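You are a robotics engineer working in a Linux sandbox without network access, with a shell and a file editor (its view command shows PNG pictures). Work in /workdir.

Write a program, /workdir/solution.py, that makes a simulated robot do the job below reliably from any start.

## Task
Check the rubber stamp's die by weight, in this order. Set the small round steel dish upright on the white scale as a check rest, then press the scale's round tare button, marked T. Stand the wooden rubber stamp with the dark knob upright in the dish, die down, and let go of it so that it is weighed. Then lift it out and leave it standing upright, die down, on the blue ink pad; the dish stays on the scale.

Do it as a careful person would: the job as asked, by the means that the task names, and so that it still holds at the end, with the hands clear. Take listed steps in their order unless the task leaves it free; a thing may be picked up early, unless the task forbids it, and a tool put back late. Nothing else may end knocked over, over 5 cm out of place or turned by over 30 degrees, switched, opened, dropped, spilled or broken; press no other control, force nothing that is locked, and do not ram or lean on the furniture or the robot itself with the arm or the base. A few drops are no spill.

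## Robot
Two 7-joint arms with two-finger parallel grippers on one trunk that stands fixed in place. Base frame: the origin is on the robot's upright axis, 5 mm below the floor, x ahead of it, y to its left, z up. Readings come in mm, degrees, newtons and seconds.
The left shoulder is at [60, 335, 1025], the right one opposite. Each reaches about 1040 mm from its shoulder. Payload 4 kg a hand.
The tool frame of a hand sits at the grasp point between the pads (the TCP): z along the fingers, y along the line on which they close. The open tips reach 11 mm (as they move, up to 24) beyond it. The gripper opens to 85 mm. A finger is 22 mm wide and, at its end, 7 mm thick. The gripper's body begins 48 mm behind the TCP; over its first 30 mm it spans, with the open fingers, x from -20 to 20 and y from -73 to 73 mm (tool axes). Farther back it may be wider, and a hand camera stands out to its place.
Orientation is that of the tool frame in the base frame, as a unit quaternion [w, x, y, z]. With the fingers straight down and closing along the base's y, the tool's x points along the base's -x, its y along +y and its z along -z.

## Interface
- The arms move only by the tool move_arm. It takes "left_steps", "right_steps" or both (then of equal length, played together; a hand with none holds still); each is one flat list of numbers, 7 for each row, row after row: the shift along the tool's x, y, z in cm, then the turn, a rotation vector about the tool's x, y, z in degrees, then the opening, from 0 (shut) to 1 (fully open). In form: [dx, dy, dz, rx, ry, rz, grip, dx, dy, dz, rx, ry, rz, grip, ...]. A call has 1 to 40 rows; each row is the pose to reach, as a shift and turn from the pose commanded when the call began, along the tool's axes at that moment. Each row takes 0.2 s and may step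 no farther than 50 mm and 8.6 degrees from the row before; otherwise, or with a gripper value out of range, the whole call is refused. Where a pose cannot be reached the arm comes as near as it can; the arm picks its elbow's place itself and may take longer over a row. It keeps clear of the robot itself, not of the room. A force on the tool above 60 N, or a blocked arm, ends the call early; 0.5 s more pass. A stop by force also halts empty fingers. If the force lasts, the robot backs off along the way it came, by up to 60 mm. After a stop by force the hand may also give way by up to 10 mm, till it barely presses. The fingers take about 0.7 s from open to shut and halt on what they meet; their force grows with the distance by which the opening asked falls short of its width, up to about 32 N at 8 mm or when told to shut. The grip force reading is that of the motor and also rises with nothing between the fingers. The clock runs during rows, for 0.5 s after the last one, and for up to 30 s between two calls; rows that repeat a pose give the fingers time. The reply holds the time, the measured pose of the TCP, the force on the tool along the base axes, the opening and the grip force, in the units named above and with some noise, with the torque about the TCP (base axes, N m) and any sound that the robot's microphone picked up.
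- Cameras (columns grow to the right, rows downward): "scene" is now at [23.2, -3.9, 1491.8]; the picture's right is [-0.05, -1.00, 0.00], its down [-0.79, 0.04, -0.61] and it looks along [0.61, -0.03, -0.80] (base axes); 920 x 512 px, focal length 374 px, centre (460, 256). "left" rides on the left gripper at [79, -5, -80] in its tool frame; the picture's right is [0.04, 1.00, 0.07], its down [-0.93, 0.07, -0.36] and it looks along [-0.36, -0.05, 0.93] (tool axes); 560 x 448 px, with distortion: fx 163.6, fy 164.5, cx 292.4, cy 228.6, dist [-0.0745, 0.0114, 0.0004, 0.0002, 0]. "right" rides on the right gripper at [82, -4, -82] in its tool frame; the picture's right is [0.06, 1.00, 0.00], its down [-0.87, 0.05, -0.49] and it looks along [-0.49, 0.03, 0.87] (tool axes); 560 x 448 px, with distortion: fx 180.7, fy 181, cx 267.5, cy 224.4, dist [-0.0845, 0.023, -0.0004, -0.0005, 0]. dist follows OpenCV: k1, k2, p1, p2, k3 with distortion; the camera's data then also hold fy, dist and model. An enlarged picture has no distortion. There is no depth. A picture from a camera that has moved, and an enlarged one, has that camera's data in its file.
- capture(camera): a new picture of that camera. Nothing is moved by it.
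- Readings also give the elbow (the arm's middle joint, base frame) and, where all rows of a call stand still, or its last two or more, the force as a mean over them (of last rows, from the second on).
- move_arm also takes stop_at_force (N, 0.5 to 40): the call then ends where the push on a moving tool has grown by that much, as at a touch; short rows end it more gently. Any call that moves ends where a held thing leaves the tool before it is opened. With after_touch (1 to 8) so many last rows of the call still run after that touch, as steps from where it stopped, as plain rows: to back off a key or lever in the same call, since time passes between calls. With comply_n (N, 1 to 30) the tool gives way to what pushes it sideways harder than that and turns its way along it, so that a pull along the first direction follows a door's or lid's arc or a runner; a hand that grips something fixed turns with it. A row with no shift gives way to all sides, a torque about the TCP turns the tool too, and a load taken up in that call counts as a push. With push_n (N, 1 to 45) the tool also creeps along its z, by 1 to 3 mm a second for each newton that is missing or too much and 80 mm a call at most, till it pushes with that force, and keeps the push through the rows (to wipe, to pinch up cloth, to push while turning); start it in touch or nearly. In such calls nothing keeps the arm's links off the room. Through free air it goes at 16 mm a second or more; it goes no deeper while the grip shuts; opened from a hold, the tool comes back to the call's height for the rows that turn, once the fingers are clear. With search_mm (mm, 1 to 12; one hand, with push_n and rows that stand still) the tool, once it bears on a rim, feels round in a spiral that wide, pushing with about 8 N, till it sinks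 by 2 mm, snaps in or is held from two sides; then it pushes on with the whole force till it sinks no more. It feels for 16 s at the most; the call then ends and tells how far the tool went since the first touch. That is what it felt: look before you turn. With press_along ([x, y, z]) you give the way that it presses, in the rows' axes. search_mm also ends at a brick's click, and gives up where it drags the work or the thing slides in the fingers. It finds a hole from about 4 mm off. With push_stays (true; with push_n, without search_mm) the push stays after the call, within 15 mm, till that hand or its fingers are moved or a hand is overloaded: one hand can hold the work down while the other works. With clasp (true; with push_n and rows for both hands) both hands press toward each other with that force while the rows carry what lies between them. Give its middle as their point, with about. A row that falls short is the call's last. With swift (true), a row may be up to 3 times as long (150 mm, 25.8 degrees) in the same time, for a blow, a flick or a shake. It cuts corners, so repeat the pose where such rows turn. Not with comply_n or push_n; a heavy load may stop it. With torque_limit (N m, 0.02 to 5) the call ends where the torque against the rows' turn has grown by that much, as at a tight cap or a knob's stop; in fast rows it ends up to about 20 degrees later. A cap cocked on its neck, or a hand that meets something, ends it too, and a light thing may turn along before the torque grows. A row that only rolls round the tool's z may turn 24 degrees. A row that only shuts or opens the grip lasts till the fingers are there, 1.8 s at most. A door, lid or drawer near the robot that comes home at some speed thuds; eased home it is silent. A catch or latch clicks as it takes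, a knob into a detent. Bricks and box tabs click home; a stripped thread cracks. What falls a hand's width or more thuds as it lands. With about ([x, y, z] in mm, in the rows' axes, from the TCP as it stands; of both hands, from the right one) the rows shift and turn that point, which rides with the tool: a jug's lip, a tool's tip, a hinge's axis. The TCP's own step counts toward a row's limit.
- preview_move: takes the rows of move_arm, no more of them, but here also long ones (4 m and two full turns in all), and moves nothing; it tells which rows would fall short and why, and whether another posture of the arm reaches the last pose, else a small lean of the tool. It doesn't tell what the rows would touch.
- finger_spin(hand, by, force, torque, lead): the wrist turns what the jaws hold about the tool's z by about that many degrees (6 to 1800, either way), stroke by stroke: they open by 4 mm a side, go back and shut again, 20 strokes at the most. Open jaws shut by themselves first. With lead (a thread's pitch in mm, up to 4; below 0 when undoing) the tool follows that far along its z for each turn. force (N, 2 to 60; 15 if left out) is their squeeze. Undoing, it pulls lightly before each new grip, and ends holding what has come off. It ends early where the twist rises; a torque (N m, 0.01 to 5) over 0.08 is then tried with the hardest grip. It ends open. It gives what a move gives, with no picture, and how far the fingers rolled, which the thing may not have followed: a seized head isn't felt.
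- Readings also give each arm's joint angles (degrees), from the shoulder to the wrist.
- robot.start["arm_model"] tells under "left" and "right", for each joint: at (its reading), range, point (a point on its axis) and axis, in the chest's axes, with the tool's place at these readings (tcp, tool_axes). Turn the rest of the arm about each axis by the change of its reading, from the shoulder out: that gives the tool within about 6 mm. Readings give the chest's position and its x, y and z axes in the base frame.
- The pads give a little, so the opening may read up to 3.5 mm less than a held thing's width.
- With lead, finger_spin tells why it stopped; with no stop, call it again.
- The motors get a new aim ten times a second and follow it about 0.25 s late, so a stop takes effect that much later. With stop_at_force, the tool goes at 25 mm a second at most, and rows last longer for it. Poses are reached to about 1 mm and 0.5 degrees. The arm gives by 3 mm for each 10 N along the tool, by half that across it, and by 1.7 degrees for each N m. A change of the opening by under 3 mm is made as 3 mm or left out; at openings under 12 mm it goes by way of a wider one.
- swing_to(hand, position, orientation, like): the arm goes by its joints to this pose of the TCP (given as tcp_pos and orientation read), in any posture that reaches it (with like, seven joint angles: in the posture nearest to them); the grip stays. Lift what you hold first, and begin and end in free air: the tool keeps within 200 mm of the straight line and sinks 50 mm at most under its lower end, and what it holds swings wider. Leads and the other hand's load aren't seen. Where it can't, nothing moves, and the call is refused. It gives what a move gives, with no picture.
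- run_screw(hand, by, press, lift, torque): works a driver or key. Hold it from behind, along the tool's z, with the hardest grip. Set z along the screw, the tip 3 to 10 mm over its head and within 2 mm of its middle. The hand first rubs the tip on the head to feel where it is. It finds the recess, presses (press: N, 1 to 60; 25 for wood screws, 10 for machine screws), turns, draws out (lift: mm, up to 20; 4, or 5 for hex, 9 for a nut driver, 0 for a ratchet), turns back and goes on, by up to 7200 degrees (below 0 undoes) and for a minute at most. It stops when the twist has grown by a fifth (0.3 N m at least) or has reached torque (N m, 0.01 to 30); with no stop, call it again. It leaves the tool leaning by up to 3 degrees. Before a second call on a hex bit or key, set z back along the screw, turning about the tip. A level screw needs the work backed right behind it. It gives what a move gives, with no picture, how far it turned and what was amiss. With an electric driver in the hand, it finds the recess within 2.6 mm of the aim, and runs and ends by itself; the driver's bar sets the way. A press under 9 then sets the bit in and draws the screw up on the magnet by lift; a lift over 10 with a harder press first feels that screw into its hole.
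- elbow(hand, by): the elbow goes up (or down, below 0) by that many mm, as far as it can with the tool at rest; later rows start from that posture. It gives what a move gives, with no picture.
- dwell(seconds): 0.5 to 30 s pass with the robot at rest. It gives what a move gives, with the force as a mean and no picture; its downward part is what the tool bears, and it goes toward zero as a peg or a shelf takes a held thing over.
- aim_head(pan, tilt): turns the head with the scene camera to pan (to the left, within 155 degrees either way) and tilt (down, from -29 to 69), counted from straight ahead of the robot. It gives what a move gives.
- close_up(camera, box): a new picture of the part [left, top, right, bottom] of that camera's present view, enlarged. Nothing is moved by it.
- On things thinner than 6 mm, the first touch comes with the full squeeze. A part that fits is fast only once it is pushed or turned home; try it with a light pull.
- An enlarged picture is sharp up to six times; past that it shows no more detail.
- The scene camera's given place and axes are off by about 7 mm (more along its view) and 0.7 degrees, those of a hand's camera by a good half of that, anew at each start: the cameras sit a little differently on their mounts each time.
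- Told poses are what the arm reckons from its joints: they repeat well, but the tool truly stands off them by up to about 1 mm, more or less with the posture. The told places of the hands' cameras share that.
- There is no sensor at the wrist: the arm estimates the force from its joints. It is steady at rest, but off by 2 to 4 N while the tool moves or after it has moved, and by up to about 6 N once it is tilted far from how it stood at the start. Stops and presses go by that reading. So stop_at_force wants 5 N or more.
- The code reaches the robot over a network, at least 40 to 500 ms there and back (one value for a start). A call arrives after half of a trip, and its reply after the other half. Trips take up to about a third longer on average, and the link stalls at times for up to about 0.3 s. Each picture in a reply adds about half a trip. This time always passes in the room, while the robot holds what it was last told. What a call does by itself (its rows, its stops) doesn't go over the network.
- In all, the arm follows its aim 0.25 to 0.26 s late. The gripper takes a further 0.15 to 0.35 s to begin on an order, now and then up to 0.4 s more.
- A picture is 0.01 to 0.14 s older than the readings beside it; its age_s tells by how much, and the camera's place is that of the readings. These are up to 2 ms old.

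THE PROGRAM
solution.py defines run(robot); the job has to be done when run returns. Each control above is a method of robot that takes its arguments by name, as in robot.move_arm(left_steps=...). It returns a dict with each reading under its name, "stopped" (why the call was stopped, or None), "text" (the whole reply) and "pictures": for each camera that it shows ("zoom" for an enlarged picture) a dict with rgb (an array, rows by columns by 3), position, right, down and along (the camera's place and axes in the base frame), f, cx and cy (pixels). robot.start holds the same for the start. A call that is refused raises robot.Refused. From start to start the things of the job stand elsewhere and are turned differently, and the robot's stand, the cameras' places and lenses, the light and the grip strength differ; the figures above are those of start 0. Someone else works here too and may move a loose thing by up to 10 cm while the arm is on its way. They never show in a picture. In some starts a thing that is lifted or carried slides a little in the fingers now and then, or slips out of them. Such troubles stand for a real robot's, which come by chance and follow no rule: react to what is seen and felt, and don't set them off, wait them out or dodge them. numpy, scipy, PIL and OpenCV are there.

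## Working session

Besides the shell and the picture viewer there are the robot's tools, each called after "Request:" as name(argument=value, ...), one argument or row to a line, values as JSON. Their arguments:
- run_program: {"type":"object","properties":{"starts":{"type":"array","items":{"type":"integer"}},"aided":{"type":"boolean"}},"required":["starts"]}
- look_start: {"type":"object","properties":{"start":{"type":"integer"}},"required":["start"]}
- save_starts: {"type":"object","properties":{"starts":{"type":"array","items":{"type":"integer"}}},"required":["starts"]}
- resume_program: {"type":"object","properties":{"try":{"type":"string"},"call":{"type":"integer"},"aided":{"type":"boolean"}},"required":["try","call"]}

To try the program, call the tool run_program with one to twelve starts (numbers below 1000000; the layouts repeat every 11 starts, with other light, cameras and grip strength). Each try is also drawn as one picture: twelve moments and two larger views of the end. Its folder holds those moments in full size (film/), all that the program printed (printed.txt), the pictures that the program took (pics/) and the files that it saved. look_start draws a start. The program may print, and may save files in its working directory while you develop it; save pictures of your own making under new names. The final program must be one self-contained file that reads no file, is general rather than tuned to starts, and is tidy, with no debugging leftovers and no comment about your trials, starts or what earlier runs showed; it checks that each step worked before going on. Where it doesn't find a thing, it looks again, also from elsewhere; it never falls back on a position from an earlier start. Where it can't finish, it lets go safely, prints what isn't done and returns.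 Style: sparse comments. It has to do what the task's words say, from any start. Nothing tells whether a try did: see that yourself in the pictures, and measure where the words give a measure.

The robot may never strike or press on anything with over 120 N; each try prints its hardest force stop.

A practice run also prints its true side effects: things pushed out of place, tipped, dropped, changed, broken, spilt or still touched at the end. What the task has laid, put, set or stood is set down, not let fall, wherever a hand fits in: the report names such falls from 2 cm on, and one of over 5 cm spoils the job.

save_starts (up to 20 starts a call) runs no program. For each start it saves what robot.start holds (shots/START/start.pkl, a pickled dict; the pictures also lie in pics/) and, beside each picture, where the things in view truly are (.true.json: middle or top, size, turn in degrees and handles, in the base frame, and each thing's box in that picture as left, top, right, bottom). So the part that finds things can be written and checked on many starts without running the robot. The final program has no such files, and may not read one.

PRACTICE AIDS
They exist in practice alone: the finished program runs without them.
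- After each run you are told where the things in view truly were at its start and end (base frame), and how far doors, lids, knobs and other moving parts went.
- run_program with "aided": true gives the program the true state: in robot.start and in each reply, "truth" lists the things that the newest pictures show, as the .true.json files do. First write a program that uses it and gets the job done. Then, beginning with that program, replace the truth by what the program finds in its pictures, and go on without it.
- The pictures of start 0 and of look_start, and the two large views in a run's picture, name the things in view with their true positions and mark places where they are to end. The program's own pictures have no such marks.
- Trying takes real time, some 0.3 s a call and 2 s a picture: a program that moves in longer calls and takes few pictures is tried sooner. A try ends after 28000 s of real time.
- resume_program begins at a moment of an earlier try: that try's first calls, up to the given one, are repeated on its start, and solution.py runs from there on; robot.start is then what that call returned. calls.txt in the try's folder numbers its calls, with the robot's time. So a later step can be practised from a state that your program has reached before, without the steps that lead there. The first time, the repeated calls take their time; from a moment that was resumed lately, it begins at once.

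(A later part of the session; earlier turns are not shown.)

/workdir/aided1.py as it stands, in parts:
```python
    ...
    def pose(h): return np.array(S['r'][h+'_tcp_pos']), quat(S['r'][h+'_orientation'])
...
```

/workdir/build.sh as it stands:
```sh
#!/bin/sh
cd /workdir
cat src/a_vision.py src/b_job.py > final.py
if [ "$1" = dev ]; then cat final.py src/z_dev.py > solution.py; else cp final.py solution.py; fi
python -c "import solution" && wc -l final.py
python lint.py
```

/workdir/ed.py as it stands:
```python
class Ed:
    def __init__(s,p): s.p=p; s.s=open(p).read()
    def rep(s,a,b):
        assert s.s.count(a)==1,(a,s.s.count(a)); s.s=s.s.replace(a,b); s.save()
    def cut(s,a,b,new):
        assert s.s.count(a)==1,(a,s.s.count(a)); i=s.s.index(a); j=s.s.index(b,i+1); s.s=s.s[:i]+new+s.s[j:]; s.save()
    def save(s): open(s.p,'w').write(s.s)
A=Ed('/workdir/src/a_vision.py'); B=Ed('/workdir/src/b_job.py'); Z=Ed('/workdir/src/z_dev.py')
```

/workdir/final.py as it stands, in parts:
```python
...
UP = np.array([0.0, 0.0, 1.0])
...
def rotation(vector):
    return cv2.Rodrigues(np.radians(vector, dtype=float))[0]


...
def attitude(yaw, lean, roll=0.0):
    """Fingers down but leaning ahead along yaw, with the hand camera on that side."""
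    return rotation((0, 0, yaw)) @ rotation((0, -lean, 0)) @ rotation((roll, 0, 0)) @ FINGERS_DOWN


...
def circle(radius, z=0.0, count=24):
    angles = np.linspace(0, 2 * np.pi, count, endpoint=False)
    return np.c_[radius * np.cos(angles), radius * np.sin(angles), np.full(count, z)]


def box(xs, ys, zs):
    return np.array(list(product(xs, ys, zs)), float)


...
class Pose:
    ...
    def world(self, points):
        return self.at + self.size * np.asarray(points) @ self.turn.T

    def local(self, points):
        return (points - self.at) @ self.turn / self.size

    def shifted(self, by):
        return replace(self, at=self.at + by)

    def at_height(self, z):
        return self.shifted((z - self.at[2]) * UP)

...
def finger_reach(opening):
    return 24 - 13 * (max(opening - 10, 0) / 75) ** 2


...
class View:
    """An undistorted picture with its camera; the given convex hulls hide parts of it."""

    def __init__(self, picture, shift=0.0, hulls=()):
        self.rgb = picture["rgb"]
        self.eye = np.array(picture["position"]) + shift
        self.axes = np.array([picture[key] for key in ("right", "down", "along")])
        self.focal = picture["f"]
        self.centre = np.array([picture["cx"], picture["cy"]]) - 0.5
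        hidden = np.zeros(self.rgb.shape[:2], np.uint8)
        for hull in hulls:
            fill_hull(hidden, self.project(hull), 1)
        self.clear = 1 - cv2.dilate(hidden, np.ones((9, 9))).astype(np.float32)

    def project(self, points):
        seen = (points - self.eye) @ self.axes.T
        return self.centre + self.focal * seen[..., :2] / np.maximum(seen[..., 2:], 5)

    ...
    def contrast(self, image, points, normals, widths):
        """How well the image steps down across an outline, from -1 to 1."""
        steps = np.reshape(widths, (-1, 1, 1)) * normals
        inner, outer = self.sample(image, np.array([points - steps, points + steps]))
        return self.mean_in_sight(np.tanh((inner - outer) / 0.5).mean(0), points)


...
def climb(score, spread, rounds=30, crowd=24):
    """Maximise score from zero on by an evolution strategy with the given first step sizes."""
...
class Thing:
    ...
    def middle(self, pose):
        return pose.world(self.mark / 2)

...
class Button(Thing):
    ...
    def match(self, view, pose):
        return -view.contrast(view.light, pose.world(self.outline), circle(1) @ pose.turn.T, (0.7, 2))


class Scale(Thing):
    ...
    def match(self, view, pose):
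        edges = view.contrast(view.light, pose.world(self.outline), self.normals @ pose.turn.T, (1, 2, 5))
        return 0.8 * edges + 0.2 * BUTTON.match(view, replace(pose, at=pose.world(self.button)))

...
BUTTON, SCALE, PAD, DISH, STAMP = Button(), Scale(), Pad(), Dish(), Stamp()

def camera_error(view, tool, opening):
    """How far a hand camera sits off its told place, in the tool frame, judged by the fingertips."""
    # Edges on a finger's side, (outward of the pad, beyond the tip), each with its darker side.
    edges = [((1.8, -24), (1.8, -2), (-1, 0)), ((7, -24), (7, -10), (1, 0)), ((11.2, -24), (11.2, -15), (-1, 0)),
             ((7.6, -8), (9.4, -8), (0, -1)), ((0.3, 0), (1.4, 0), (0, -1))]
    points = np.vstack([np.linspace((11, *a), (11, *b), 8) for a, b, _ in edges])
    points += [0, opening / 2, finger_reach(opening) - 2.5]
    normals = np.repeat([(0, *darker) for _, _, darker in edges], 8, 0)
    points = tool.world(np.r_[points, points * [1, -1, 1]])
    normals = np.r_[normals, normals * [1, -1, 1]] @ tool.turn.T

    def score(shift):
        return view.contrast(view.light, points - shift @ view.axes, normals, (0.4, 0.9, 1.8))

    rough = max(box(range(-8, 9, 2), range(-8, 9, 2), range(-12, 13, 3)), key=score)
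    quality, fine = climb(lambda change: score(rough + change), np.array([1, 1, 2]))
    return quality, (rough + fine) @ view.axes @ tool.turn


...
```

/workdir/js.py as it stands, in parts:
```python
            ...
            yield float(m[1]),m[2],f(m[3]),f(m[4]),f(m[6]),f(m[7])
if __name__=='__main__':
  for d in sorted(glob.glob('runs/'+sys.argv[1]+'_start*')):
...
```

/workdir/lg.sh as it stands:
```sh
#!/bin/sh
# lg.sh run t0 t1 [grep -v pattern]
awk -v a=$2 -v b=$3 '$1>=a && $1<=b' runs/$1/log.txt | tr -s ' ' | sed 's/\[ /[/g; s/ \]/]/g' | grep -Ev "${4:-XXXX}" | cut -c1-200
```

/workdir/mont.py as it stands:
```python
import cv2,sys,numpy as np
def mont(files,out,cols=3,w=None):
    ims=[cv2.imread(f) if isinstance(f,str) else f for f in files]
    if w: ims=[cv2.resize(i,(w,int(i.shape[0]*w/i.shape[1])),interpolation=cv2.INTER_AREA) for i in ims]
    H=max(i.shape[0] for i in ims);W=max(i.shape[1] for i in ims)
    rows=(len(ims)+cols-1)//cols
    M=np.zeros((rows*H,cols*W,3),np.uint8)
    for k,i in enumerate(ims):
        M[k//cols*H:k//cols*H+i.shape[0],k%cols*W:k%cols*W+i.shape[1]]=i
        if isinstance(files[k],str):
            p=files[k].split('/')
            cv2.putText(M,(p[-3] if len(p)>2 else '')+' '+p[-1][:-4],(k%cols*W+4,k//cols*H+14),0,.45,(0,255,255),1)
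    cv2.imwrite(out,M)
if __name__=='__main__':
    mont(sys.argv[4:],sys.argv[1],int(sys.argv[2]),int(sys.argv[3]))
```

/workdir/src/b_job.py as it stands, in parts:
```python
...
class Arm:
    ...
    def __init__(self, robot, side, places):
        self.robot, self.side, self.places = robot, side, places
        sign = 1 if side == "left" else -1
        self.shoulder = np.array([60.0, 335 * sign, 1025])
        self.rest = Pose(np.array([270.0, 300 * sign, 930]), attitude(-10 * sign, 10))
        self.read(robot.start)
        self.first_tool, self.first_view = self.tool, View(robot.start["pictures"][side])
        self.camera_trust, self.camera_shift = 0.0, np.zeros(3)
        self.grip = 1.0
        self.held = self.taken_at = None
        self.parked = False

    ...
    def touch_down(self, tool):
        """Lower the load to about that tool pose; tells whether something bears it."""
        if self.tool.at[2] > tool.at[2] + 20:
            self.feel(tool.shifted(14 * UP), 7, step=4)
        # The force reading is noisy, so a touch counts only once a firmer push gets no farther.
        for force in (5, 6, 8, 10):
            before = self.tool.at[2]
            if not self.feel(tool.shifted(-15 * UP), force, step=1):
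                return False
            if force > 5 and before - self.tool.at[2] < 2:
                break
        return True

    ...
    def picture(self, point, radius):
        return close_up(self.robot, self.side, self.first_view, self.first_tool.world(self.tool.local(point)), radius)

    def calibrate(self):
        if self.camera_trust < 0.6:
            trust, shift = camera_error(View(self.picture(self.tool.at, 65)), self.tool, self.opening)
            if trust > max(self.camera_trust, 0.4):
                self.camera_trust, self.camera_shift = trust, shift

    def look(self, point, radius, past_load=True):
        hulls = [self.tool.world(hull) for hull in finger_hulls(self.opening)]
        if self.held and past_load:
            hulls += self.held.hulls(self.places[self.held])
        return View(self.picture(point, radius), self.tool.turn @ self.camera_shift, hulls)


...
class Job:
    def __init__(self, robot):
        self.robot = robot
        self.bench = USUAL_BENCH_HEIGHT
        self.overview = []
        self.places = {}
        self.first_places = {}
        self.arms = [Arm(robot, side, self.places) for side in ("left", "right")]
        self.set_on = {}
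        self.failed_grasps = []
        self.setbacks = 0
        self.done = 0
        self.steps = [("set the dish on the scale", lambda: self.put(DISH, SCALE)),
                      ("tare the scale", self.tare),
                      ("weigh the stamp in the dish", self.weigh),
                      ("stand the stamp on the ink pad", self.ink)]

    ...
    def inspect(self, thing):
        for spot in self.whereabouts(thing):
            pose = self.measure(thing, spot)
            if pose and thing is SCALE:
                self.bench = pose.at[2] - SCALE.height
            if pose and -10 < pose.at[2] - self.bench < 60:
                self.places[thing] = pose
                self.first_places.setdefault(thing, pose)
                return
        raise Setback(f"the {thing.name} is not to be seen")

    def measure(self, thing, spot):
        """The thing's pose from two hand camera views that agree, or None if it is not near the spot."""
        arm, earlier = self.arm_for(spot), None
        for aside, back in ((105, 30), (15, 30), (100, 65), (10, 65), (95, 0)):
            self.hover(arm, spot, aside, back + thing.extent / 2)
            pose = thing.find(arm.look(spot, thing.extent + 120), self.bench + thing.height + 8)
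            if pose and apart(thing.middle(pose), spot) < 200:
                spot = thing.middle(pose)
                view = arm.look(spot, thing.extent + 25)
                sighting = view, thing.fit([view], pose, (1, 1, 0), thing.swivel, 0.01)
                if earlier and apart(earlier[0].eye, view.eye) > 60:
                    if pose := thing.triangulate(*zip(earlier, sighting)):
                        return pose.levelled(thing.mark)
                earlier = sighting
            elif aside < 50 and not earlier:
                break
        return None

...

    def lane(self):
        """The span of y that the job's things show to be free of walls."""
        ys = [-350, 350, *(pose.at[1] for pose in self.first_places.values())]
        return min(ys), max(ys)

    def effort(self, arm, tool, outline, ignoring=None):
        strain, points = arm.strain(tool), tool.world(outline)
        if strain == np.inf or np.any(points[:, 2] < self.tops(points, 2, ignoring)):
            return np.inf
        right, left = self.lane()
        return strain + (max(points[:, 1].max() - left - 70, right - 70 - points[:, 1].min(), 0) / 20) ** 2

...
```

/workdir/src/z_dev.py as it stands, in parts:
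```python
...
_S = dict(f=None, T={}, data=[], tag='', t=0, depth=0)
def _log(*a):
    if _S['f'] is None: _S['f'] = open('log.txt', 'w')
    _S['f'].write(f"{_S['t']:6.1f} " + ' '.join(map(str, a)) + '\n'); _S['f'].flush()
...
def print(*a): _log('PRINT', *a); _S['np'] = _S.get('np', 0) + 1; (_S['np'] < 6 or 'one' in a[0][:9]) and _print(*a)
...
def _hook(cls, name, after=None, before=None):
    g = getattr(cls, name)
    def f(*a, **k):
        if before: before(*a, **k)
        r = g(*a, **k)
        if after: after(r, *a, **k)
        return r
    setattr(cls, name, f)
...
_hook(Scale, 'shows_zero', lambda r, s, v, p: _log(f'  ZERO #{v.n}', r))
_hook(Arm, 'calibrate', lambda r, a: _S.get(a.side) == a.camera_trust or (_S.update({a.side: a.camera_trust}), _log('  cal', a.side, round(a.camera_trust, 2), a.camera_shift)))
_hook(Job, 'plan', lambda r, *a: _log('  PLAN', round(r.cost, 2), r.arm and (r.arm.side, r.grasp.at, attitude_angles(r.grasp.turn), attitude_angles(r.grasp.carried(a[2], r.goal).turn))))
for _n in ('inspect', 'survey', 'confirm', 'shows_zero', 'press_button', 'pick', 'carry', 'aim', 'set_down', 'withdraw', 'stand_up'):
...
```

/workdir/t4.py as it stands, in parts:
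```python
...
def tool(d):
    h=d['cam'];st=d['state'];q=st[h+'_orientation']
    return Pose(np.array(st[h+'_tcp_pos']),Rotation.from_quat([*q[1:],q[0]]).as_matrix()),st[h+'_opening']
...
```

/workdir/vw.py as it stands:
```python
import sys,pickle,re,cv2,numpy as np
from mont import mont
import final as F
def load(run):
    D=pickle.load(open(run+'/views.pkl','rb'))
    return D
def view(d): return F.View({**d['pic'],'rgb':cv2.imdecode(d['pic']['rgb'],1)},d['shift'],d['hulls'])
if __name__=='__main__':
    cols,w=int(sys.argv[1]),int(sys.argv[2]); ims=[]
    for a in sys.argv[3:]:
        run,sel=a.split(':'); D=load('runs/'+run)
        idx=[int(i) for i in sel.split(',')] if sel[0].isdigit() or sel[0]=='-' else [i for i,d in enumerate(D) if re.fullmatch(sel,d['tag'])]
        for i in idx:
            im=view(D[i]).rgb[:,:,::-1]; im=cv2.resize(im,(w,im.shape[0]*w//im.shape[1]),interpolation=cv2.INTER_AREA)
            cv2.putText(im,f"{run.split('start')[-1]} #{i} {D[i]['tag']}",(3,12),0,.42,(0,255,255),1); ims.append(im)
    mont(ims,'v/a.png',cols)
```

```bash
cd /workdir && for d in runs/01[01]_start*; do echo "$(basename $d) $(grep ' cal ' $d/log.txt | tr -s ' ' | sed 's/\[ /[/g; s/^ *[0-9.]* cal //' | tr '\n' ' ') || $(grep -E 'TRI.*(scale|ink pad)' $d/log.txt | sed -E 's/.*err \[ *(\S+) +(\S+) +([-0-9.]+) *\]/\3/' | head -8| tr '\n' ' ')"; done; ./lg.sh 011_start53 17 45 'find|fit' ; python vw.py 3 500 011_start53:6,12,14
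```

```text
010_start40 right 0.84 [0.1 4.2 1.8] left 0.72 [0.8 -0.4 4.9]  || 0.6 0.4 -0.7 0.2 -1.4 -2. -0.2 
010_start41 right 0.82 [2.1 4.8 -5.2] left 0.88 [2.9 1.9 0.1]  || -0. -0.3 -3.1 -0.2 0.8 0.3 
010_start42 right 0.79 [1.2 3.6 0.2] left 0.66 [1.4 0.2 2. ]  || -2.6 -1.3 -2. -0.3 -2.1 -0.2 
010_start43 right 0.81 [3. 0. -3.5] left 0.84 [-2.2 3.1 3.6]  || -0.3 -1.1 -2.1 -0.8 -4.5 -3. -3.4 -3. 
010_start44 right 0.8 [1.5 2. -7.3] left 0.78 [0.4 0.9 -2.2]  || -0.5 0. 0.4 0. 1.5 -0.2 
010_start45 right 0.76 [-0.9 0. 7.2] left 0.62 [-0.2 -3.1 0.3]  || -0.8 -0.7 -8. -1.1 -7.5 -1.6 
010_start46 right 0.81 [0.4 -0.7 -3.8] left 0.86 [-2.3 1.9 -0.4]  || -0.6 -1.1 0.4 1.2 0.2 0.2 
010_start47 right 0.83 [0.1 1.3 1. ] left 0.81 [5.3 2.1 -11.5]  || 1. 0.6 0.6 -2.9 -1.4 6.3 -0.5 
010_start48 right 0.88 [1.3 -1.2 -3. ] left 0.83 [4.5 -0.3 0.1]  || -1.6 -2.1 -1.7 -2.3 -3.6 -1.4 -3.5 
010_start49 right 0.94 [3.1 -3. -5.4] left 0.8 [-1.1 3.2 -4.1]  || 0.2 -1.1 0.1 1.8 -0.1 -7.4 -2. 
010_start50 left 0.88 [-2.1 3.2 3.1] right 0.89 [-2.6 2.3 -1.3]  || 0.4 -2.1 1.9 -0.6 1.2 0.1 
010_start51 right 0.85 [2.8 1.4 3.7] left 0.76 [3.1 3.6 -2.7]  || -3.9 -3.2 2. 1.2 1.8 0.9 
011_start43 right 0.81 [3.1 0.1 -3.4] left 0.84 [-2.4 3. 3.5]  || -1.5 -1.9 -0.9 -2. -6.1 -1.5 
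011_start52 right 0.57 [2.4 -2.1 0.7] right 0.77 [-4.8 3.9 7.8] left 0.84 [-0.3 -2.6 10.8]  ||   28.3   TRI [8, 11] scale NONE | true [665.0, -16.0, 768.0] y-85.0 t0 0.5 -0.1 -0.6 -1. 0.6 -1.5 -0.1 
011_start53 right 0.61 [-0.3 0.4 12.9] left 0.76 [-4.4 -1.9 8.1]  || -10.5 -0.9 -1.4 -0.2 -1.7 -1. -1.1 -1.1 
011_start54 right 0.8 [4.4 0.6 -0.5] left 0.73 [3.8 4.2 1.7]  || -0.7 -1.5 -5.2 -0.4 -3.4 0.1 
011_start55 right 0.79 [-3.6 2.7 3.8] left 0.9 [7. 4.5 -1. ]  || -0.8 -2.6 -0.1 -0.3 1.6 -2.2 
011_start56 right 0.79 [2.8 2.9 -0.2] left 0.6 [11.8 8.7 -9.1] left 0.74 [4. 2.6 1. ]  || -1.1 -1.7 -4.8 -0.8 -0.4 -1.4 
011_start57 right 0.87 [1.7 -0.2 7.7] left 0.82 [1.8 -1.1 -1.3]  || -0.3 0. 0.3 12.3 0.2 -1.3 0. 
011_start58 right 0.84 [1.8 -4.2 -3.5] left 0.82 [-0.8 1.7 1.9]  || 0.6 1.7 -3.7 -2.2 -1.1 -1.3 
011_start59 right 0.86 [2.6 -0.8 2.2] left 0.57 [7.5 3. 5.8] left 0.75 [8. 2.8 -5.2]  || -1.4 0.5  120.4   TRI [34, 37] ink pad NONE | true [602.0, 269.0, 771.0] y21.0 tNone -2. 0.2 -2.3 -0.1 
011_start60 right 0.91 [0. -0.2 3. ] left 0.8 [7.6 1.1 -3.2]  || -0.9 -1. -0.7 -0.7 -1.1 -0.5 
011_start61 left 0.82 [-3.4 -2.9 1. ] right 0.86 [-0.3 1.8 -0.1]  || -1.2 0.9 1.2 -1.2 -1.4 -2.9 -1. 
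011_start62 right 0.65 [11.8 -6.2 -6.9] left 0.85 [3.1 -1. 4.1]  || 10.7 11.3 11.2 -1.6 -0.4 -1.2 -1.4 
 24.0 mo r 14 [548.9 8.6 898.3] [30 20 0] o 85.2 J [22 36 -21 91 25 38 -26] E [290 -241 1366] 
 24.0 cal right 0.61 [-0.3 0.4 12.9]
 27.4 mo r 4 [554.4 -83.2 899.7] [30 20 0] o 85.2 J [8 32 -26 100 24 32 -16] E [280 -305 1383] 
 27.4 TRI [8, 10] scale [656.7 -104.1 756.5] y-93 t0 s0.996 q0.88 | y-93.0 t0 err [2.7 1.9 -10.5]
 27.4 inspect dish
 35.3 mo r 9 [632.6 -336.8 896.8] [0 20 0] o 85.2 J [-13 33 -18 97 18 32 -15] E [281 -387 1378] 
 43.4 mo r 28 [641.1 -429.7 897.8] [-90 40 0] o 85.2 J [26 52 33 73 16 64 -101] E [364 -191 1280] 
 43.4 TRI [12, 14] dish [700.6 -458.7 752.4] y-0 t0 s1.077 q0.78 | y139.0 t0 err [4.6 -7.7 -25.6]
 43.4 survey 25
```

View /workdir/v/a.png

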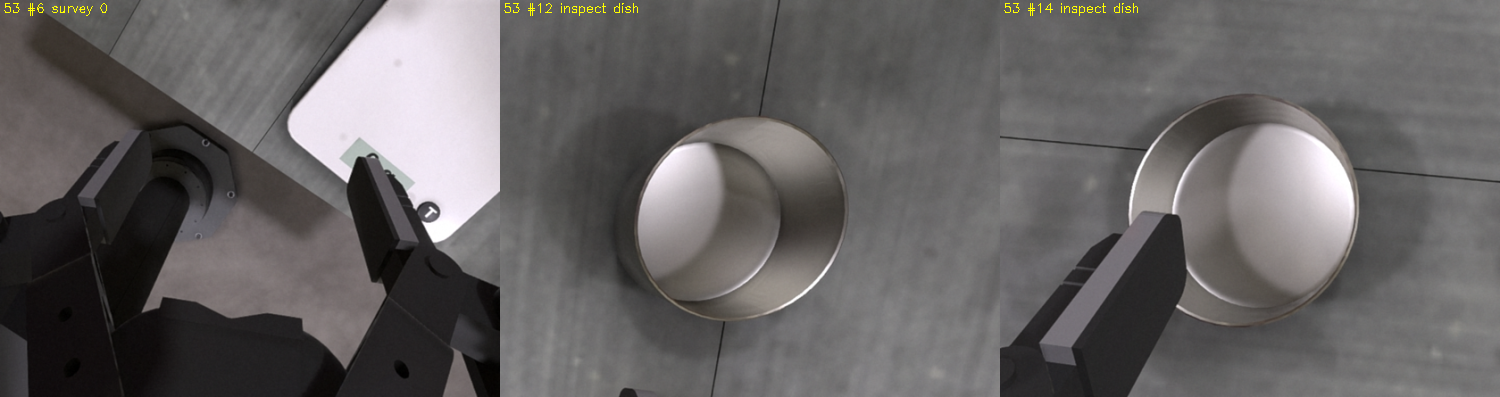

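```bash
cd /workdir && cat > t14.py <<'EOF'
import glob,re,pickle,numpy as np,vw,final as F
from scipy.spatial.transform import Rotation
np.set_printoptions(precision=1,suppress=True)
# collect calibration shots: hand views without hulls after index 2
out=[]
for d in sorted(glob.glob('runs/00[789]_start*')+glob.glob('runs/01[01]_start*')):
    D=vw.load(d)
    first={}
    for i,s in enumerate(('left','right')): first[s]=D[i]['pic']
    st=int(d.split('start')[1])
    for i,e in enumerate(D):
        if i>2 and not e['hulls'] and e['pic']['position'][2]<1300:
            out.append((d[5:],i,e,first))
print(len(out)); pickle.dump(out,open('cal.pkl','wb'))
print(out[0][2]['pic'].keys())
EOF
python t14.py; ls runs/011_start53 runs/011_start53/pics | head -20; head -c 1500 runs/011_start53/calls.txt; grep -n "camera_error\|def cal" t*.py | head
```

```text
107
dict_keys(['position', 'right', 'down', 'along', 'f', 'cx', 'cy', 'age_s', 'rgb'])
runs/011_start53:
calls.txt
film
film.png
log.txt
pics
printed.txt
solution.py
views.pkl

runs/011_start53/pics:
000_left.json
000_left.png
000_right.json
000_right.png
000_scene.json
000_scene.png
006_scene.json
006_scene.png
007_zoom.json
1 7.6 s swing_to
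2 16.5 s swing_to
3 17.9 s aim_head
4 18.2 s capture
5 18.6 s close_up
6 19.0 s close_up
7 19.5 s close_up
8 24.0 s move_arm
9 24.3 s close_up
10 24.8 s close_up
11 25.5 s close_up
12 27.4 s move_arm
13 27.7 s close_up
14 28.4 s close_up
15 35.3 s move_arm
16 35.6 s close_up
17 36.7 s close_up
18 43.4 s move_arm
19 43.7 s close_up
20 45.0 s close_up
21 52.4 s swing_to
22 54.0 s aim_head
23 54.2 s capture
24 54.7 s close_up
25 55.1 s close_up
26 55.5 s close_up
27 62.7 s move_arm
28 63.0 s close_up
29 64.1 s close_up
30 70.9 s move_arm
31 71.1 s close_up
32 72.4 s close_up
33 79.2 s swing_to
34 81.1 s aim_head
35 81.3 s capture
36 81.8 s close_up
37 82.2 s close_up
38 82.6 s close_up
39 89.6 s move_arm
40 89.8 s close_up
41 90.9 s close_up
42 97.7 s move_arm
43 97.9 s close_up
44 99.1 s close_up
45 106.2 s move_arm
46 106.5 s close_up
47 107.6 s close_up
48 114.3 s move_arm
49 114.6 s close_up
50 115.7 s close_up
51 122.9 s move_arm
52 123.2 s close_up
53 124.3 s close_up
54 131.1 s move_arm
55 131.3 s close_up
56 132.5 s close_up
57 139.7 s move_arm
58 140.0 s close_up
59 141.2 s close_up
60 144.6 s move_arm
61 144.8 s close_up
62 147.4 s move_arm
63 147.7 s close_up
64 150.2 s move_arm
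65 150.5 s close_up
66 153.0 s move_arm
67 153.2 s close_up
68 157.2 s swing_to
69 160.4 s move_arm
70 160.7 s close_up
71 161.2 s close_up
72 163.8 s move_arm
73 164.1 s close_up
74 166.7 s move_arm
75 166.9 s close_up
76 172.8 s move_arm
77 173.1 s close_up
78 180.2 s swing_t4.py:13:            T,w=tool(d); q,e=camera_error(View(d['pic']),T,w); o.append(f"{d['tag'][:6]} {q:.2f} {e}"); A.append(e)
t5.py:14:    err={h:camera_error(View(L[t]['pic']),*tool(L[t]))[1] for h,t in (('right','dish'),('left','weighed'))}
t8.py:6:    err={h:camera_error(View(L[t]['pic']),*tool(L[t]))[1] for h,t in (('right','dish'),('left','weighed'))}
t9.py:6:    err={h:camera_error(View(L[t]['pic']),*tool(L[t]))[1] for h,t in (('right','dish'),('left','weighed'))}
```

```bash
cd /workdir && cat > t14.py <<'EOF'
import glob,re,pickle,numpy as np,vw,final as F,js
out=[]
for d in sorted(glob.glob('runs/00[789]_start*')+glob.glob('runs/01[01]_start*')):
    D=vw.load(d); R=[]
    for l in open(d+'/log.txt'):
        m=re.match(r'\s*([\d.]+)\s+mo (.) .*?\[(.*?)\] \[(.*?)\] o (\S+) J',l)
        if m: R.append((m[2],F.Pose(np.array(m[3].split(),float),F.attitude(*np.array(m[4].split(),float))),float(m[5])))
    k=0
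    for i,e in enumerate(D):
        if i>2 and not e['hulls'] and e['pic']['position'][2]<1300:
            eye=np.array(e['pic']['position'])
            c=[r for r in R if np.linalg.norm(r[1].local(eye)-[80,-4,-81])<14]
            if not c: print('none',d,i); continue
            out.append((d[5:],i,e,c[0]))
print(len(out)); pickle.dump(out,open('cal.pkl','wb'))
EOF
python t14.py; cat > t15.py <<'EOF'
import pickle,numpy as np,vw,final as F,cv2,time
from final import *
from multiprocessing import Pool
np.set_printoptions(precision=1,suppress=True)
C=pickle.load(open('cal.pkl','rb'))
def model(tool,opening):
    edges = [((1.8, -24), (1.8, -2), (-1, 0)), ((7, -24), (7, -10), (1, 0)), ((11.2, -24), (11.2, -15), (-1, 0)),
             ((7.6, -8), (9.4, -8), (0, -1)), ((0.3, 0), (1.4, 0), (0, -1))]
    points = np.vstack([np.linspace((11, *a), (11, *b), 8) for a, b, _ in edges])
    points += [0, opening / 2, finger_reach(opening) - 2.5]
    normals = np.repeat([(0, *darker) for _, _, darker in edges], 8, 0)
    return tool.world(np.r_[points, points * [1, -1, 1]]),np.r_[normals, normals * [1, -1, 1]] @ tool.turn.T
def one(c):
    run,i,e,(s,tool,o)=c; v=vw.view(e)
    q,sh=F.camera_error(v,tool,o)
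    P,N=model(tool,o)
    def score(shift): return v.contrast(v.light,P-shift@v.axes,N,(0.4,0.9,1.8))
    G=box(range(-12,13,1),range(-10,11,1),range(-20,21,2)); S=np.array([score(g) for g in G])
    best=max(((lambda r:(r[0],g+r[1]))(climb(lambda ch:score(g+ch),np.array([.5,.5,1]))) for g in G[np.argsort(-S)[:5]]),key=lambda x:x[0])
    return f"{run} #{i} {s} o{o:.0f} old {q:.2f} {sh} new {best[0]:.2f} {best[1]@v.axes@tool.turn} cam {best[1]}"+(' <<<' if np.linalg.norm(best[1]@v.axes@tool.turn-sh)>1.5 else ''),q,best
if __name__=='__main__':
    with Pool(8) as p: R=p.map(one,C)
    pickle.dump(R,open('calbest.pkl','wb'))
    for r,q,b in R:
        if '<<<' in r or q<0.75: print(r)
    print(np.std([b[1] for _,_,b in R],0),np.mean([b[1] for _,_,b in R],0),np.abs([b[1] for _,_,b in R]).max(0))
EOF
nproc; time python t15.py
```

```text
2Traceback (most recent call last):
  File "/workdir/t14.py", line 7, in <module>
    if m: R.append((m[2],F.Pose(np.array(m[3].split(),float),F.attitude(*np.array(m[4].split(),float))),float(m[5])))
                                ~~~~~~~~^^^^^^^^^^^^^^^^^^^^
ValueError: could not convert string to float: '551.1,'
multiprocessing.pool.RemoteTraceback: 
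"""
Traceback (most recent call last):
  File "/workdir/t15.py", line 14, in one
    run,i,e,(s,tool,o)=c; v=vw.view(e)
            ^^^^^^^^^^
ValueError: not enough values to unpack (expected 3, got 2)
"""

The above exception was the direct cause of the following exception:

Traceback (most recent call last):
  File "/workdir/t15.py", line 22, in <module>
    with Pool(8) as p: R=p.map(one,C)
                         ~~~~~^^^^^^^
ValueError: not enough values to unpack (expected 3, got 2)

real	0m0.801s
user	0m0.645s
sys	0m0.294s
```

```bash
cd /workdir && sed -i "s/for l in open(d+'\/log.txt'):/for l in open(d+'\/log.txt').read().replace(',',' ').split('\\\\n'):/" t14.py && sed -i 's/Pool(8)/Pool(2)/' t15.py && python t14.py && time python t15.py
```

```text
Traceback (most recent call last):
  File "/workdir/t14.py", line 7, in <module>
    if m: R.append((m[2],F.Pose(np.array(m[3].split(),float),F.attitude(*np.array(m[4].split(),float))),float(m[5])))
                                                                         ~~~~~~~~^^^^^^^^^^^^^^^^^^^^
ValueError: could not convert string to float: '0]'
```

```bash
cd /workdir && sed -i "s/00\[789\]/00[89]/" t14.py && python t14.py && time python t15.py
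```

```text
99
008_start12 #32 l o85 old 0.71 [-0.1  7.7  1.6] new 0.71 [-0.1  7.7  1.6] cam [ 7.5 -0.6  2. ]
008_start22 #6 r o85 old 0.74 [ 1.1 -0.2 -2.2] new 0.74 [ 1.1 -0.2 -2.2] cam [-0.2  0.1 -2.5]
008_start26 #32 l o85 old 0.69 [-1.8  2.8  4.1] new 0.69 [-1.8  2.8  4.1] cam [ 2.6 -0.3  4.6]
009_start31 #82 l o85 old 0.67 [4.  0.2 0.7] new 0.67 [4.  0.2 0.7] cam [ 0.2 -4.  -1. ]
009_start34 #32 l o85 old 0.68 [-3.3  1.1  7.9] new 0.68 [-3.3  1.1  7.9] cam [ 0.7 -0.2  8.6]
009_start37 #32 l o85 old 0.73 [-1.  -1.7  7.3] new 0.73 [-1.  -1.7  7.2] cam [-1.7 -2.7  6.8]
010_start40 #32 l o85 old 0.72 [ 0.8 -0.4  4.8] new 0.72 [ 0.8 -0.4  4.8] cam [-0.9 -2.9  3.9]
010_start42 #32 l o85 old 0.66 [1.3 0.2 2.1] new 0.66 [1.3 0.2 2.1] cam [ 0.1 -2.1  1.4]
010_start45 #32 l o85 old 0.63 [-0.2 -3.1  0.1] new 0.63 [-0.2 -3.1  0.1] cam [-3.1 -0.1  0.4]
011_start52 #6 r o85 old 0.57 [ 2.4 -2.1  0.9] new 0.79 [-4.1  2.9  7.4] cam [2.8 1.  8.5] <<<
011_start54 #32 l o85 old 0.72 [3.8 4.2 1.7] new 0.72 [3.8 4.2 1.7] cam [ 4.3 -4.1  0.4]
011_start56 #6 r o85 old 0.50 [ 9.7 -2.1 -2.2] new 0.80 [ 2.8  2.9 -0.1] cam [ 2.9 -2.6 -1.3] <<<
011_start56 #32 l o85 old 0.63 [4.9 3.1 1.3] new 0.63 [4.9 3.1 1.3] cam [ 3.1 -5.1 -1. ]
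011_start56 #35 l o85 old 0.74 [4.1 2.5 0.9] new 0.74 [4.1 2.5 0.9] cam [ 2.4 -4.1 -1. ]
011_start59 #32 l o85 old 0.57 [7.5 3.  5.8] new 0.71 [ 7.8  2.9 -4.8] cam [ 3.3 -4.8 -7.7] <<<
011_start62 #6 r o85 old 0.65 [11.8 -6.2 -6.8] new 0.75 [ 3.8 -0.9  2.7] cam [-0.6 -4.7  0.5] <<<
[2.4 2.6 5. ] [ 1.  -1.1  0.2] [ 7.5  6.2 12.6]
real	0m44.277s
user	1m23.373s
sys	0m0.276s
```

```bash
cd /workdir && cat > e3.py <<'EOF'
from ed import *
i=A.s.index("def camera_error(")
A.s=A.s[:i]+'''def finger_edges(tool, opening):
    """Points on edges of the fingers that face the hand camera, and normals toward their darker sides."""
    # Each edge as two ends and a normal, given outward of the pad and beyond the tip.
    edges = [((1.8, -24), (1.8, -2), (-1, 0)), ((7, -24), (7, -10), (1, 0)), ((11.2, -24), (11.2, -15), (-1, 0)),
             ((7.6, -8), (9.4, -8), (0, -1)), ((0.3, 0), (1.4, 0), (0, -1))]
    points = np.vstack([np.linspace((11, *a), (11, *b), 8) for a, b, _ in edges])
    points += [0, opening / 2, finger_reach(opening) - 2.5]
    normals = np.repeat([(0, *darker) for _, _, darker in edges], 8, 0)
    return tool.world(np.r_[points, points * [1, -1, 1]]), np.r_[normals, normals * [1, -1, 1]] @ tool.turn.T


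def camera_error(sightings):
    """How far a hand camera sits off its told place, along its own axes, judged by views of finger edges."""
    def score(shift):
        return sum(view.contrast(view.light, points - shift @ view.axes, normals, (0.4, 0.9, 1.8))
                   for view, points, normals in sightings)

    rough = max(box(range(-9, 10), range(-9, 10), range(-18, 19, 2)), key=score)
    return rough + climb(lambda change: score(rough + change), np.array([0.5, 0.5, 1]))[1]
'''
A.save()
A.rep('''    def __init__(self, picture, shift=0.0, hulls=()):
        self.rgb = picture["rgb"]
        self.eye = np.array(picture["position"]) + shift
        self.axes = np.array([picture[key] for key in ("right", "down", "along")])
''','''    def __init__(self, picture, shift=(0, 0, 0), hulls=()):
        self.rgb = picture["rgb"]
        self.axes = np.array([picture[key] for key in ("right", "down", "along")])
        self.eye = picture["position"] + shift @ self.axes
''')
B.rep("self.camera_trust, self.camera_shift = 0.0, np.zeros(3)","self.finger_sightings, self.camera_shift = [], np.zeros(3)")
B.cut("    def calibrate(self):","    def look(",'''    def calibrate(self):
        if len(self.finger_sightings) < 3:
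            view = View(self.picture(self.tool.at, 65))
            self.finger_sightings.append((view, *finger_edges(self.tool, self.opening)))
            self.camera_shift = camera_error(self.finger_sightings)

''')
B.rep("self.tool.turn @ self.camera_shift, hulls)","self.camera_shift, hulls)")
B.cut("    def lane(self):","    def effort(","")
B.rep("right, left = self.lane()","right, left = min(self.lane), max(self.lane)")
B.rep('''        self.first_places = {}
''','''        self.first_places = {}
        self.lane = [-350, 350]  # Values of y that are known to be free of walls.
''')
B.rep('''                spot = thing.middle(pose)
''','''                spot = thing.middle(pose)
                self.lane.append(spot[1])
''')
Z.rep("shift=0.0, hulls","shift=(0, 0, 0), hulls")
Z.cut("_hook(Arm, 'calibrate'","_hook(Job, 'plan'","_hook(Arm, 'calibrate', lambda r, a: _S.get(a.side) == len(a.finger_sightings) or (_S.update({a.side: len(a.finger_sightings)}), _log('  cal', a.side, a.camera_shift)))\n")
EOF
python e3.py && ./build.sh dev; grep -n "TRI" runs/011_start57/log.txt | sed -n 6,9p | cut -c1-150; grep -n -B12 "err.*12.3\]" runs/011_start57/log.txt | grep -E " mo |TRI" | tr -s ' ' | cut -c1-150 | tail -4;  grep -E "TRI.*dish|fit.*dish|confirm|PRINT|ZERO|press" runs/011_start58/log.txt | cut -c1-120 | tail -12
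```

```text
1060 final.py
NAME varied 318
NAME varied 316
NAME trouble 744
91: 120.7   TRI [32, 34] scale [691.2 -48.6 750.3] y-91 t0 s0.995 q0.88 | y-90.0 t0 err [-0.8  0.4  0.3]
99: 128.9   TRI [36, 38] dish [699.9 -48.4 779.9] y-0 t0 s1.001 q0.78 | y136.0 t0 err [-0.1  0.6 -0.1]
126: 168.9   TRI [43, 45] ink pad [747.1 599.4 767.3] y83 t0 s0.961 q0.79 | y84.0 tNone err [-1.9 -0.6 12.3]
134: 181.5   TRI [47, 49] scale [692.2 -50.  750.2] y-91 t0 s0.995 q0.90 | y-90.0 t0 err [ 0.2 -1.   0.2]
80- 113.1 mo r 4 [644.1 -39.9 891.2] [30 20 0] o 85.1 J [ 13 43 -22 80 22 41 -11] E [ 339 -270 1334] 
119- 165.5 mo l 33 [674.9 513.6 890. ] [90 40 0] o 85.1 J [ 8 54 14 65 32 66 -104] E [ 398 291 1272] 
123- 168.9 mo l 3 [686.9 585.1 892.2] [90 40 0] o 85.1 J [ 1 55 14 61 32 63 -98] E [ 406 330 1264] 
126: 168.9 TRI [43, 45] ink pad [747.1 599.4 767.3] y83 t0 s0.961 q0.79 | y84.0 tNone err [-1.9 -0.6 12.3]
 157.6   fit #48 dish [654.6  12.9 782.4] y0 t1 s1.074 q0.77 | y-14.0 t0 err [  1.6   2.9 -13.6]
 157.6   TRI [46, 48] dish [653.7  10.3 798.5] y0 t1 s1.000 q0.73 | y-14.0 t0 err [0.7 0.3 2.5]
 182.1 confirm stamp
 196.8 confirm dish
 196.8   fit #54 dish [653.8  10.6 798.5] y0 t0 s1.000 q0.84 | y-14.0 t0 err [0.8 0.6 2.5]
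 233.0   ZERO #61 False
 264.3 confirm stamp
 282.8 confirm ink pad
 316.0   fit #83 dish [657.3  18.9 783.3] y-0 t1 s1.073 q0.73 | y-14.0 t0 err [  3.3   8.9 -12.7]
 320.1   fit #85 dish [655.1  12.9 783.4] y0 t1 s1.070 q0.76 | y-14.0 t0 err [  1.1   2.9 -12.6]
 320.1   TRI [83, 85] dish [654.2  10.5 797.9] y0 t1 s1.003 q0.74 | y-14.0 t0 err [0.2 0.5 1.9]
 325.7 PRINT Done.
```

```bash
cd /workdir && sed -n 119,126p runs/011_start57/log.txt | grep -v " mo " | cut -c1-140; grep -E "TRI.*dish|press|ZERO" runs/011_start58/log.txt | cut -c1-120; cat > ov.py <<'EOF'
import sys,cv2,numpy as np,vw,final as F
from mont import mont
def old_view(d):
    pic={**d['pic'],'rgb':cv2.imdecode(d['pic']['rgb'],1)}; pic['position']=np.array(pic['position'])+d['shift']
    return F.View(pic,(0,0,0),d['hulls'])
if __name__=='__main__':
    D=vw.load('runs/011_start57'); ims=[]
    for i in (43,45):
        v=old_view(D[i]); im=v.rgb[:,:,::-1].copy()
        p=F.Pose(np.array([749.,600,755]),F.rotation(84*F.UP))
        for u in v.project(p.world(F.PAD.outline)): cv2.circle(im,tuple(np.round(u).astype(int)),2,(0,255,255),-1)
        ims+= [cv2.resize(im,(400,320)),cv2.resize(cv2.merge([np.uint8(255*v.blue*(0.5+0.5*v.clear))]*3),(400,320))]
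    mont(ims,'v/a.png',4)
EOF
python ov.py
```

```text
 165.5   cal left 0.82 [ 1.8 -1.1 -1.3]
 165.5   find #42 z763 ink pad [748.5 600.4 763.2] y84 t0 s0.992 q0.74 | y84.0 tNone err [-0.5  0.4  8.2]
 165.5   fit #43 ink pad [748.4 600.8 763.2] y84 t0 s0.986 q0.77 | y84.0 tNone err [-0.6  0.8  8.2]
 168.9   find #44 z763 ink pad [746.8 600.8 763.2] y83 t0 s0.963 q0.84 | y84.0 tNone err [-2.2  0.8  8.2]
 168.9   fit #45 ink pad [747.6 599.6 763.2] y83 t0 s0.970 q0.85 | y84.0 tNone err [-1.4 -0.4  8.2]
 168.9   TRI [43, 45] ink pad [747.1 599.4 767.3] y83 t0 s0.961 q0.79 | y84.0 tNone err [-1.9 -0.6 12.3]
  38.4   TRI [12, 14] dish [ 805.8 -356.3  779.4] y-0 t1 s1.009 q0.80 | y-37.0 t0 err [ 0.8 -0.3  1.4]
  80.5   TRI [19, 21] dish [652.5 -19.7 798.8] y0 t0 s1.002 q0.81 | y-14.0 t0 err [1.5 0.3 2.8]
  95.4   TRI [27, 29] dish [652.6 -19.7 798.4] y-0 t0 s1.005 q0.82 | y-14.0 t0 err [1.6 0.3 2.4]
  95.4 press_button 10
 118.7   ZERO #31 True
 149.4   TRI [42, 44] dish [653.4  11.1 796. ] y0 t1 s1.009 q0.80 | y-14.0 t0 err [0.4 1.1 0. ]
 157.6   TRI [46, 48] dish [653.7  10.3 798.5] y0 t1 s1.000 q0.73 | y-14.0 t0 err [0.7 0.3 2.5]
 233.0   ZERO #61 False
 320.1   TRI [83, 85] dish [654.2  10.5 797.9] y0 t1 s1.003 q0.74 | y-14.0 t0 err [0.2 0.5 1.9]
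```

View /workdir/v/a.png

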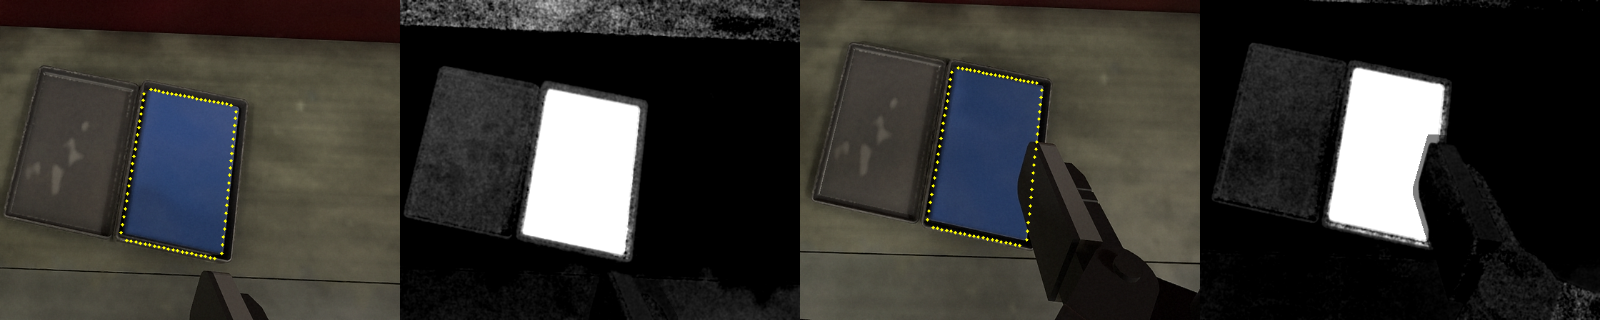

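```bash
cd /workdir && python - <<'EOF'
import vw
D=vw.load('runs/011_start58')
for i in range(28,43): print(i,D[i]['tag'],D[i]['truth']['steel thinner dish']['centre'])
EOF
./lg.sh 011_start58 95 122 'find|fit' | cut -c1-110
cat > e4.py <<'EOF'
from ed import *
B.rep('''                self.places[thing] = pose
                self.first_places''','''                self.places[thing] = pose.at_height(self.bench + PAD.height) if thing is PAD else pose
                self.first_places''')
B.rep("tool.shifted(-15 * UP), force, step=1","tool.shifted(-20 * UP), force, step=1")
EOF
python e4.py && ./build.sh dev
```

```text
28 inspect dish [651.0, -20.0, 796.0]
29 inspect dish [651.0, -20.0, 796.0]
30 confirm tare button [653.0, 10.0, 796.0]
31 shows_zero [653.0, 10.0, 796.0]
32 inspect ink pad [653.0, 10.0, 796.0]
33 inspect ink pad [653.0, 10.0, 796.0]
34 inspect ink pad [653.0, 10.0, 796.0]
35 inspect ink pad [653.0, 10.0, 796.0]
36 inspect ink pad [653.0, 10.0, 796.0]
37 inspect scale [653.0, 10.0, 796.0]
38 inspect scale [653.0, 10.0, 796.0]
39 inspect scale [653.0, 10.0, 796.0]
40 inspect scale [653.0, 10.0, 796.0]
41 inspect dish [653.0, 10.0, 796.0]
42 inspect dish [653.0, 10.0, 796.0]
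 95.4 mo r 7 [596.4 5. 910.4] [29 20 0] o 85.1 J [22 39 -18 82 20 42 -17] E [307 -238 1353] 
 95.4 TRI [27, 29] dish [652.6 -19.7 798.4] y-0 t0 s1.005 q0.82 | y-14.0 t0 err [1.6 0.3 2.4]
 95.4 press_button 10
 99.7 mo r 6 [744. -77.7 910.] [15 20 0] o 85.1 J [14 51 -16 57 18 54 -15] E [378 -254 1289] 
 102.2 mo r 9 9 [743.8 -78.5 866.2] [15 20 0] o 85.1 J [15 54 -14 60 19 48 -17] E [388 -249 1276] 
 102.2 confirm tare button
 104.4 mo r 1 [743.9 -78.7 866.4] [15 20 0] o 0.0 J [15 54 -14 60 19 48 -17] E [388 -249 1276] 
 107.3 mo r 11 9 [744.5 -78.1 815.7] [15 20 0] o 0.0 J [15 57 -14 62 19 43 -17] E [403 -244 1254] 
 112.6 mo r 22 10 [744.9 -78.1 804.1] [15 20 0] o 0.0 J [15 58 -13 63 20 41 -18] E [405 -241 1249] row 22 (rig
 114.1 mo r 4 [744.5 -77.6 864.7] [15 20 0] o 0.0 J [15 54 -14 60 18 48 -16] E [389 -247 1274] 
 114.1 shows_zero
 115.4 mo r 3 [743.9 -78.4 909.9] [15 20 0] o 0.0 J [15 51 -14 56 17 54 -15] E [378 -251 1289] 
 116.8 mo r 4 [639.3 -103.8 909.3] [15 20 0] o 0.0 J [14 37 -14 86 18 39 -21] E [305 -274 1362] 
 118.7 mo r 1 [639.8 -103.5 909.] [15 20 0] o 85.1 J [14 37 -14 85 17 39 -20] E [307 -275 1361] 
 118.7 ZERO #31 True
 118.7 inspect ink pad
1060 final.py
NAME varied 318
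NAME varied 316
NAME trouble 744
```

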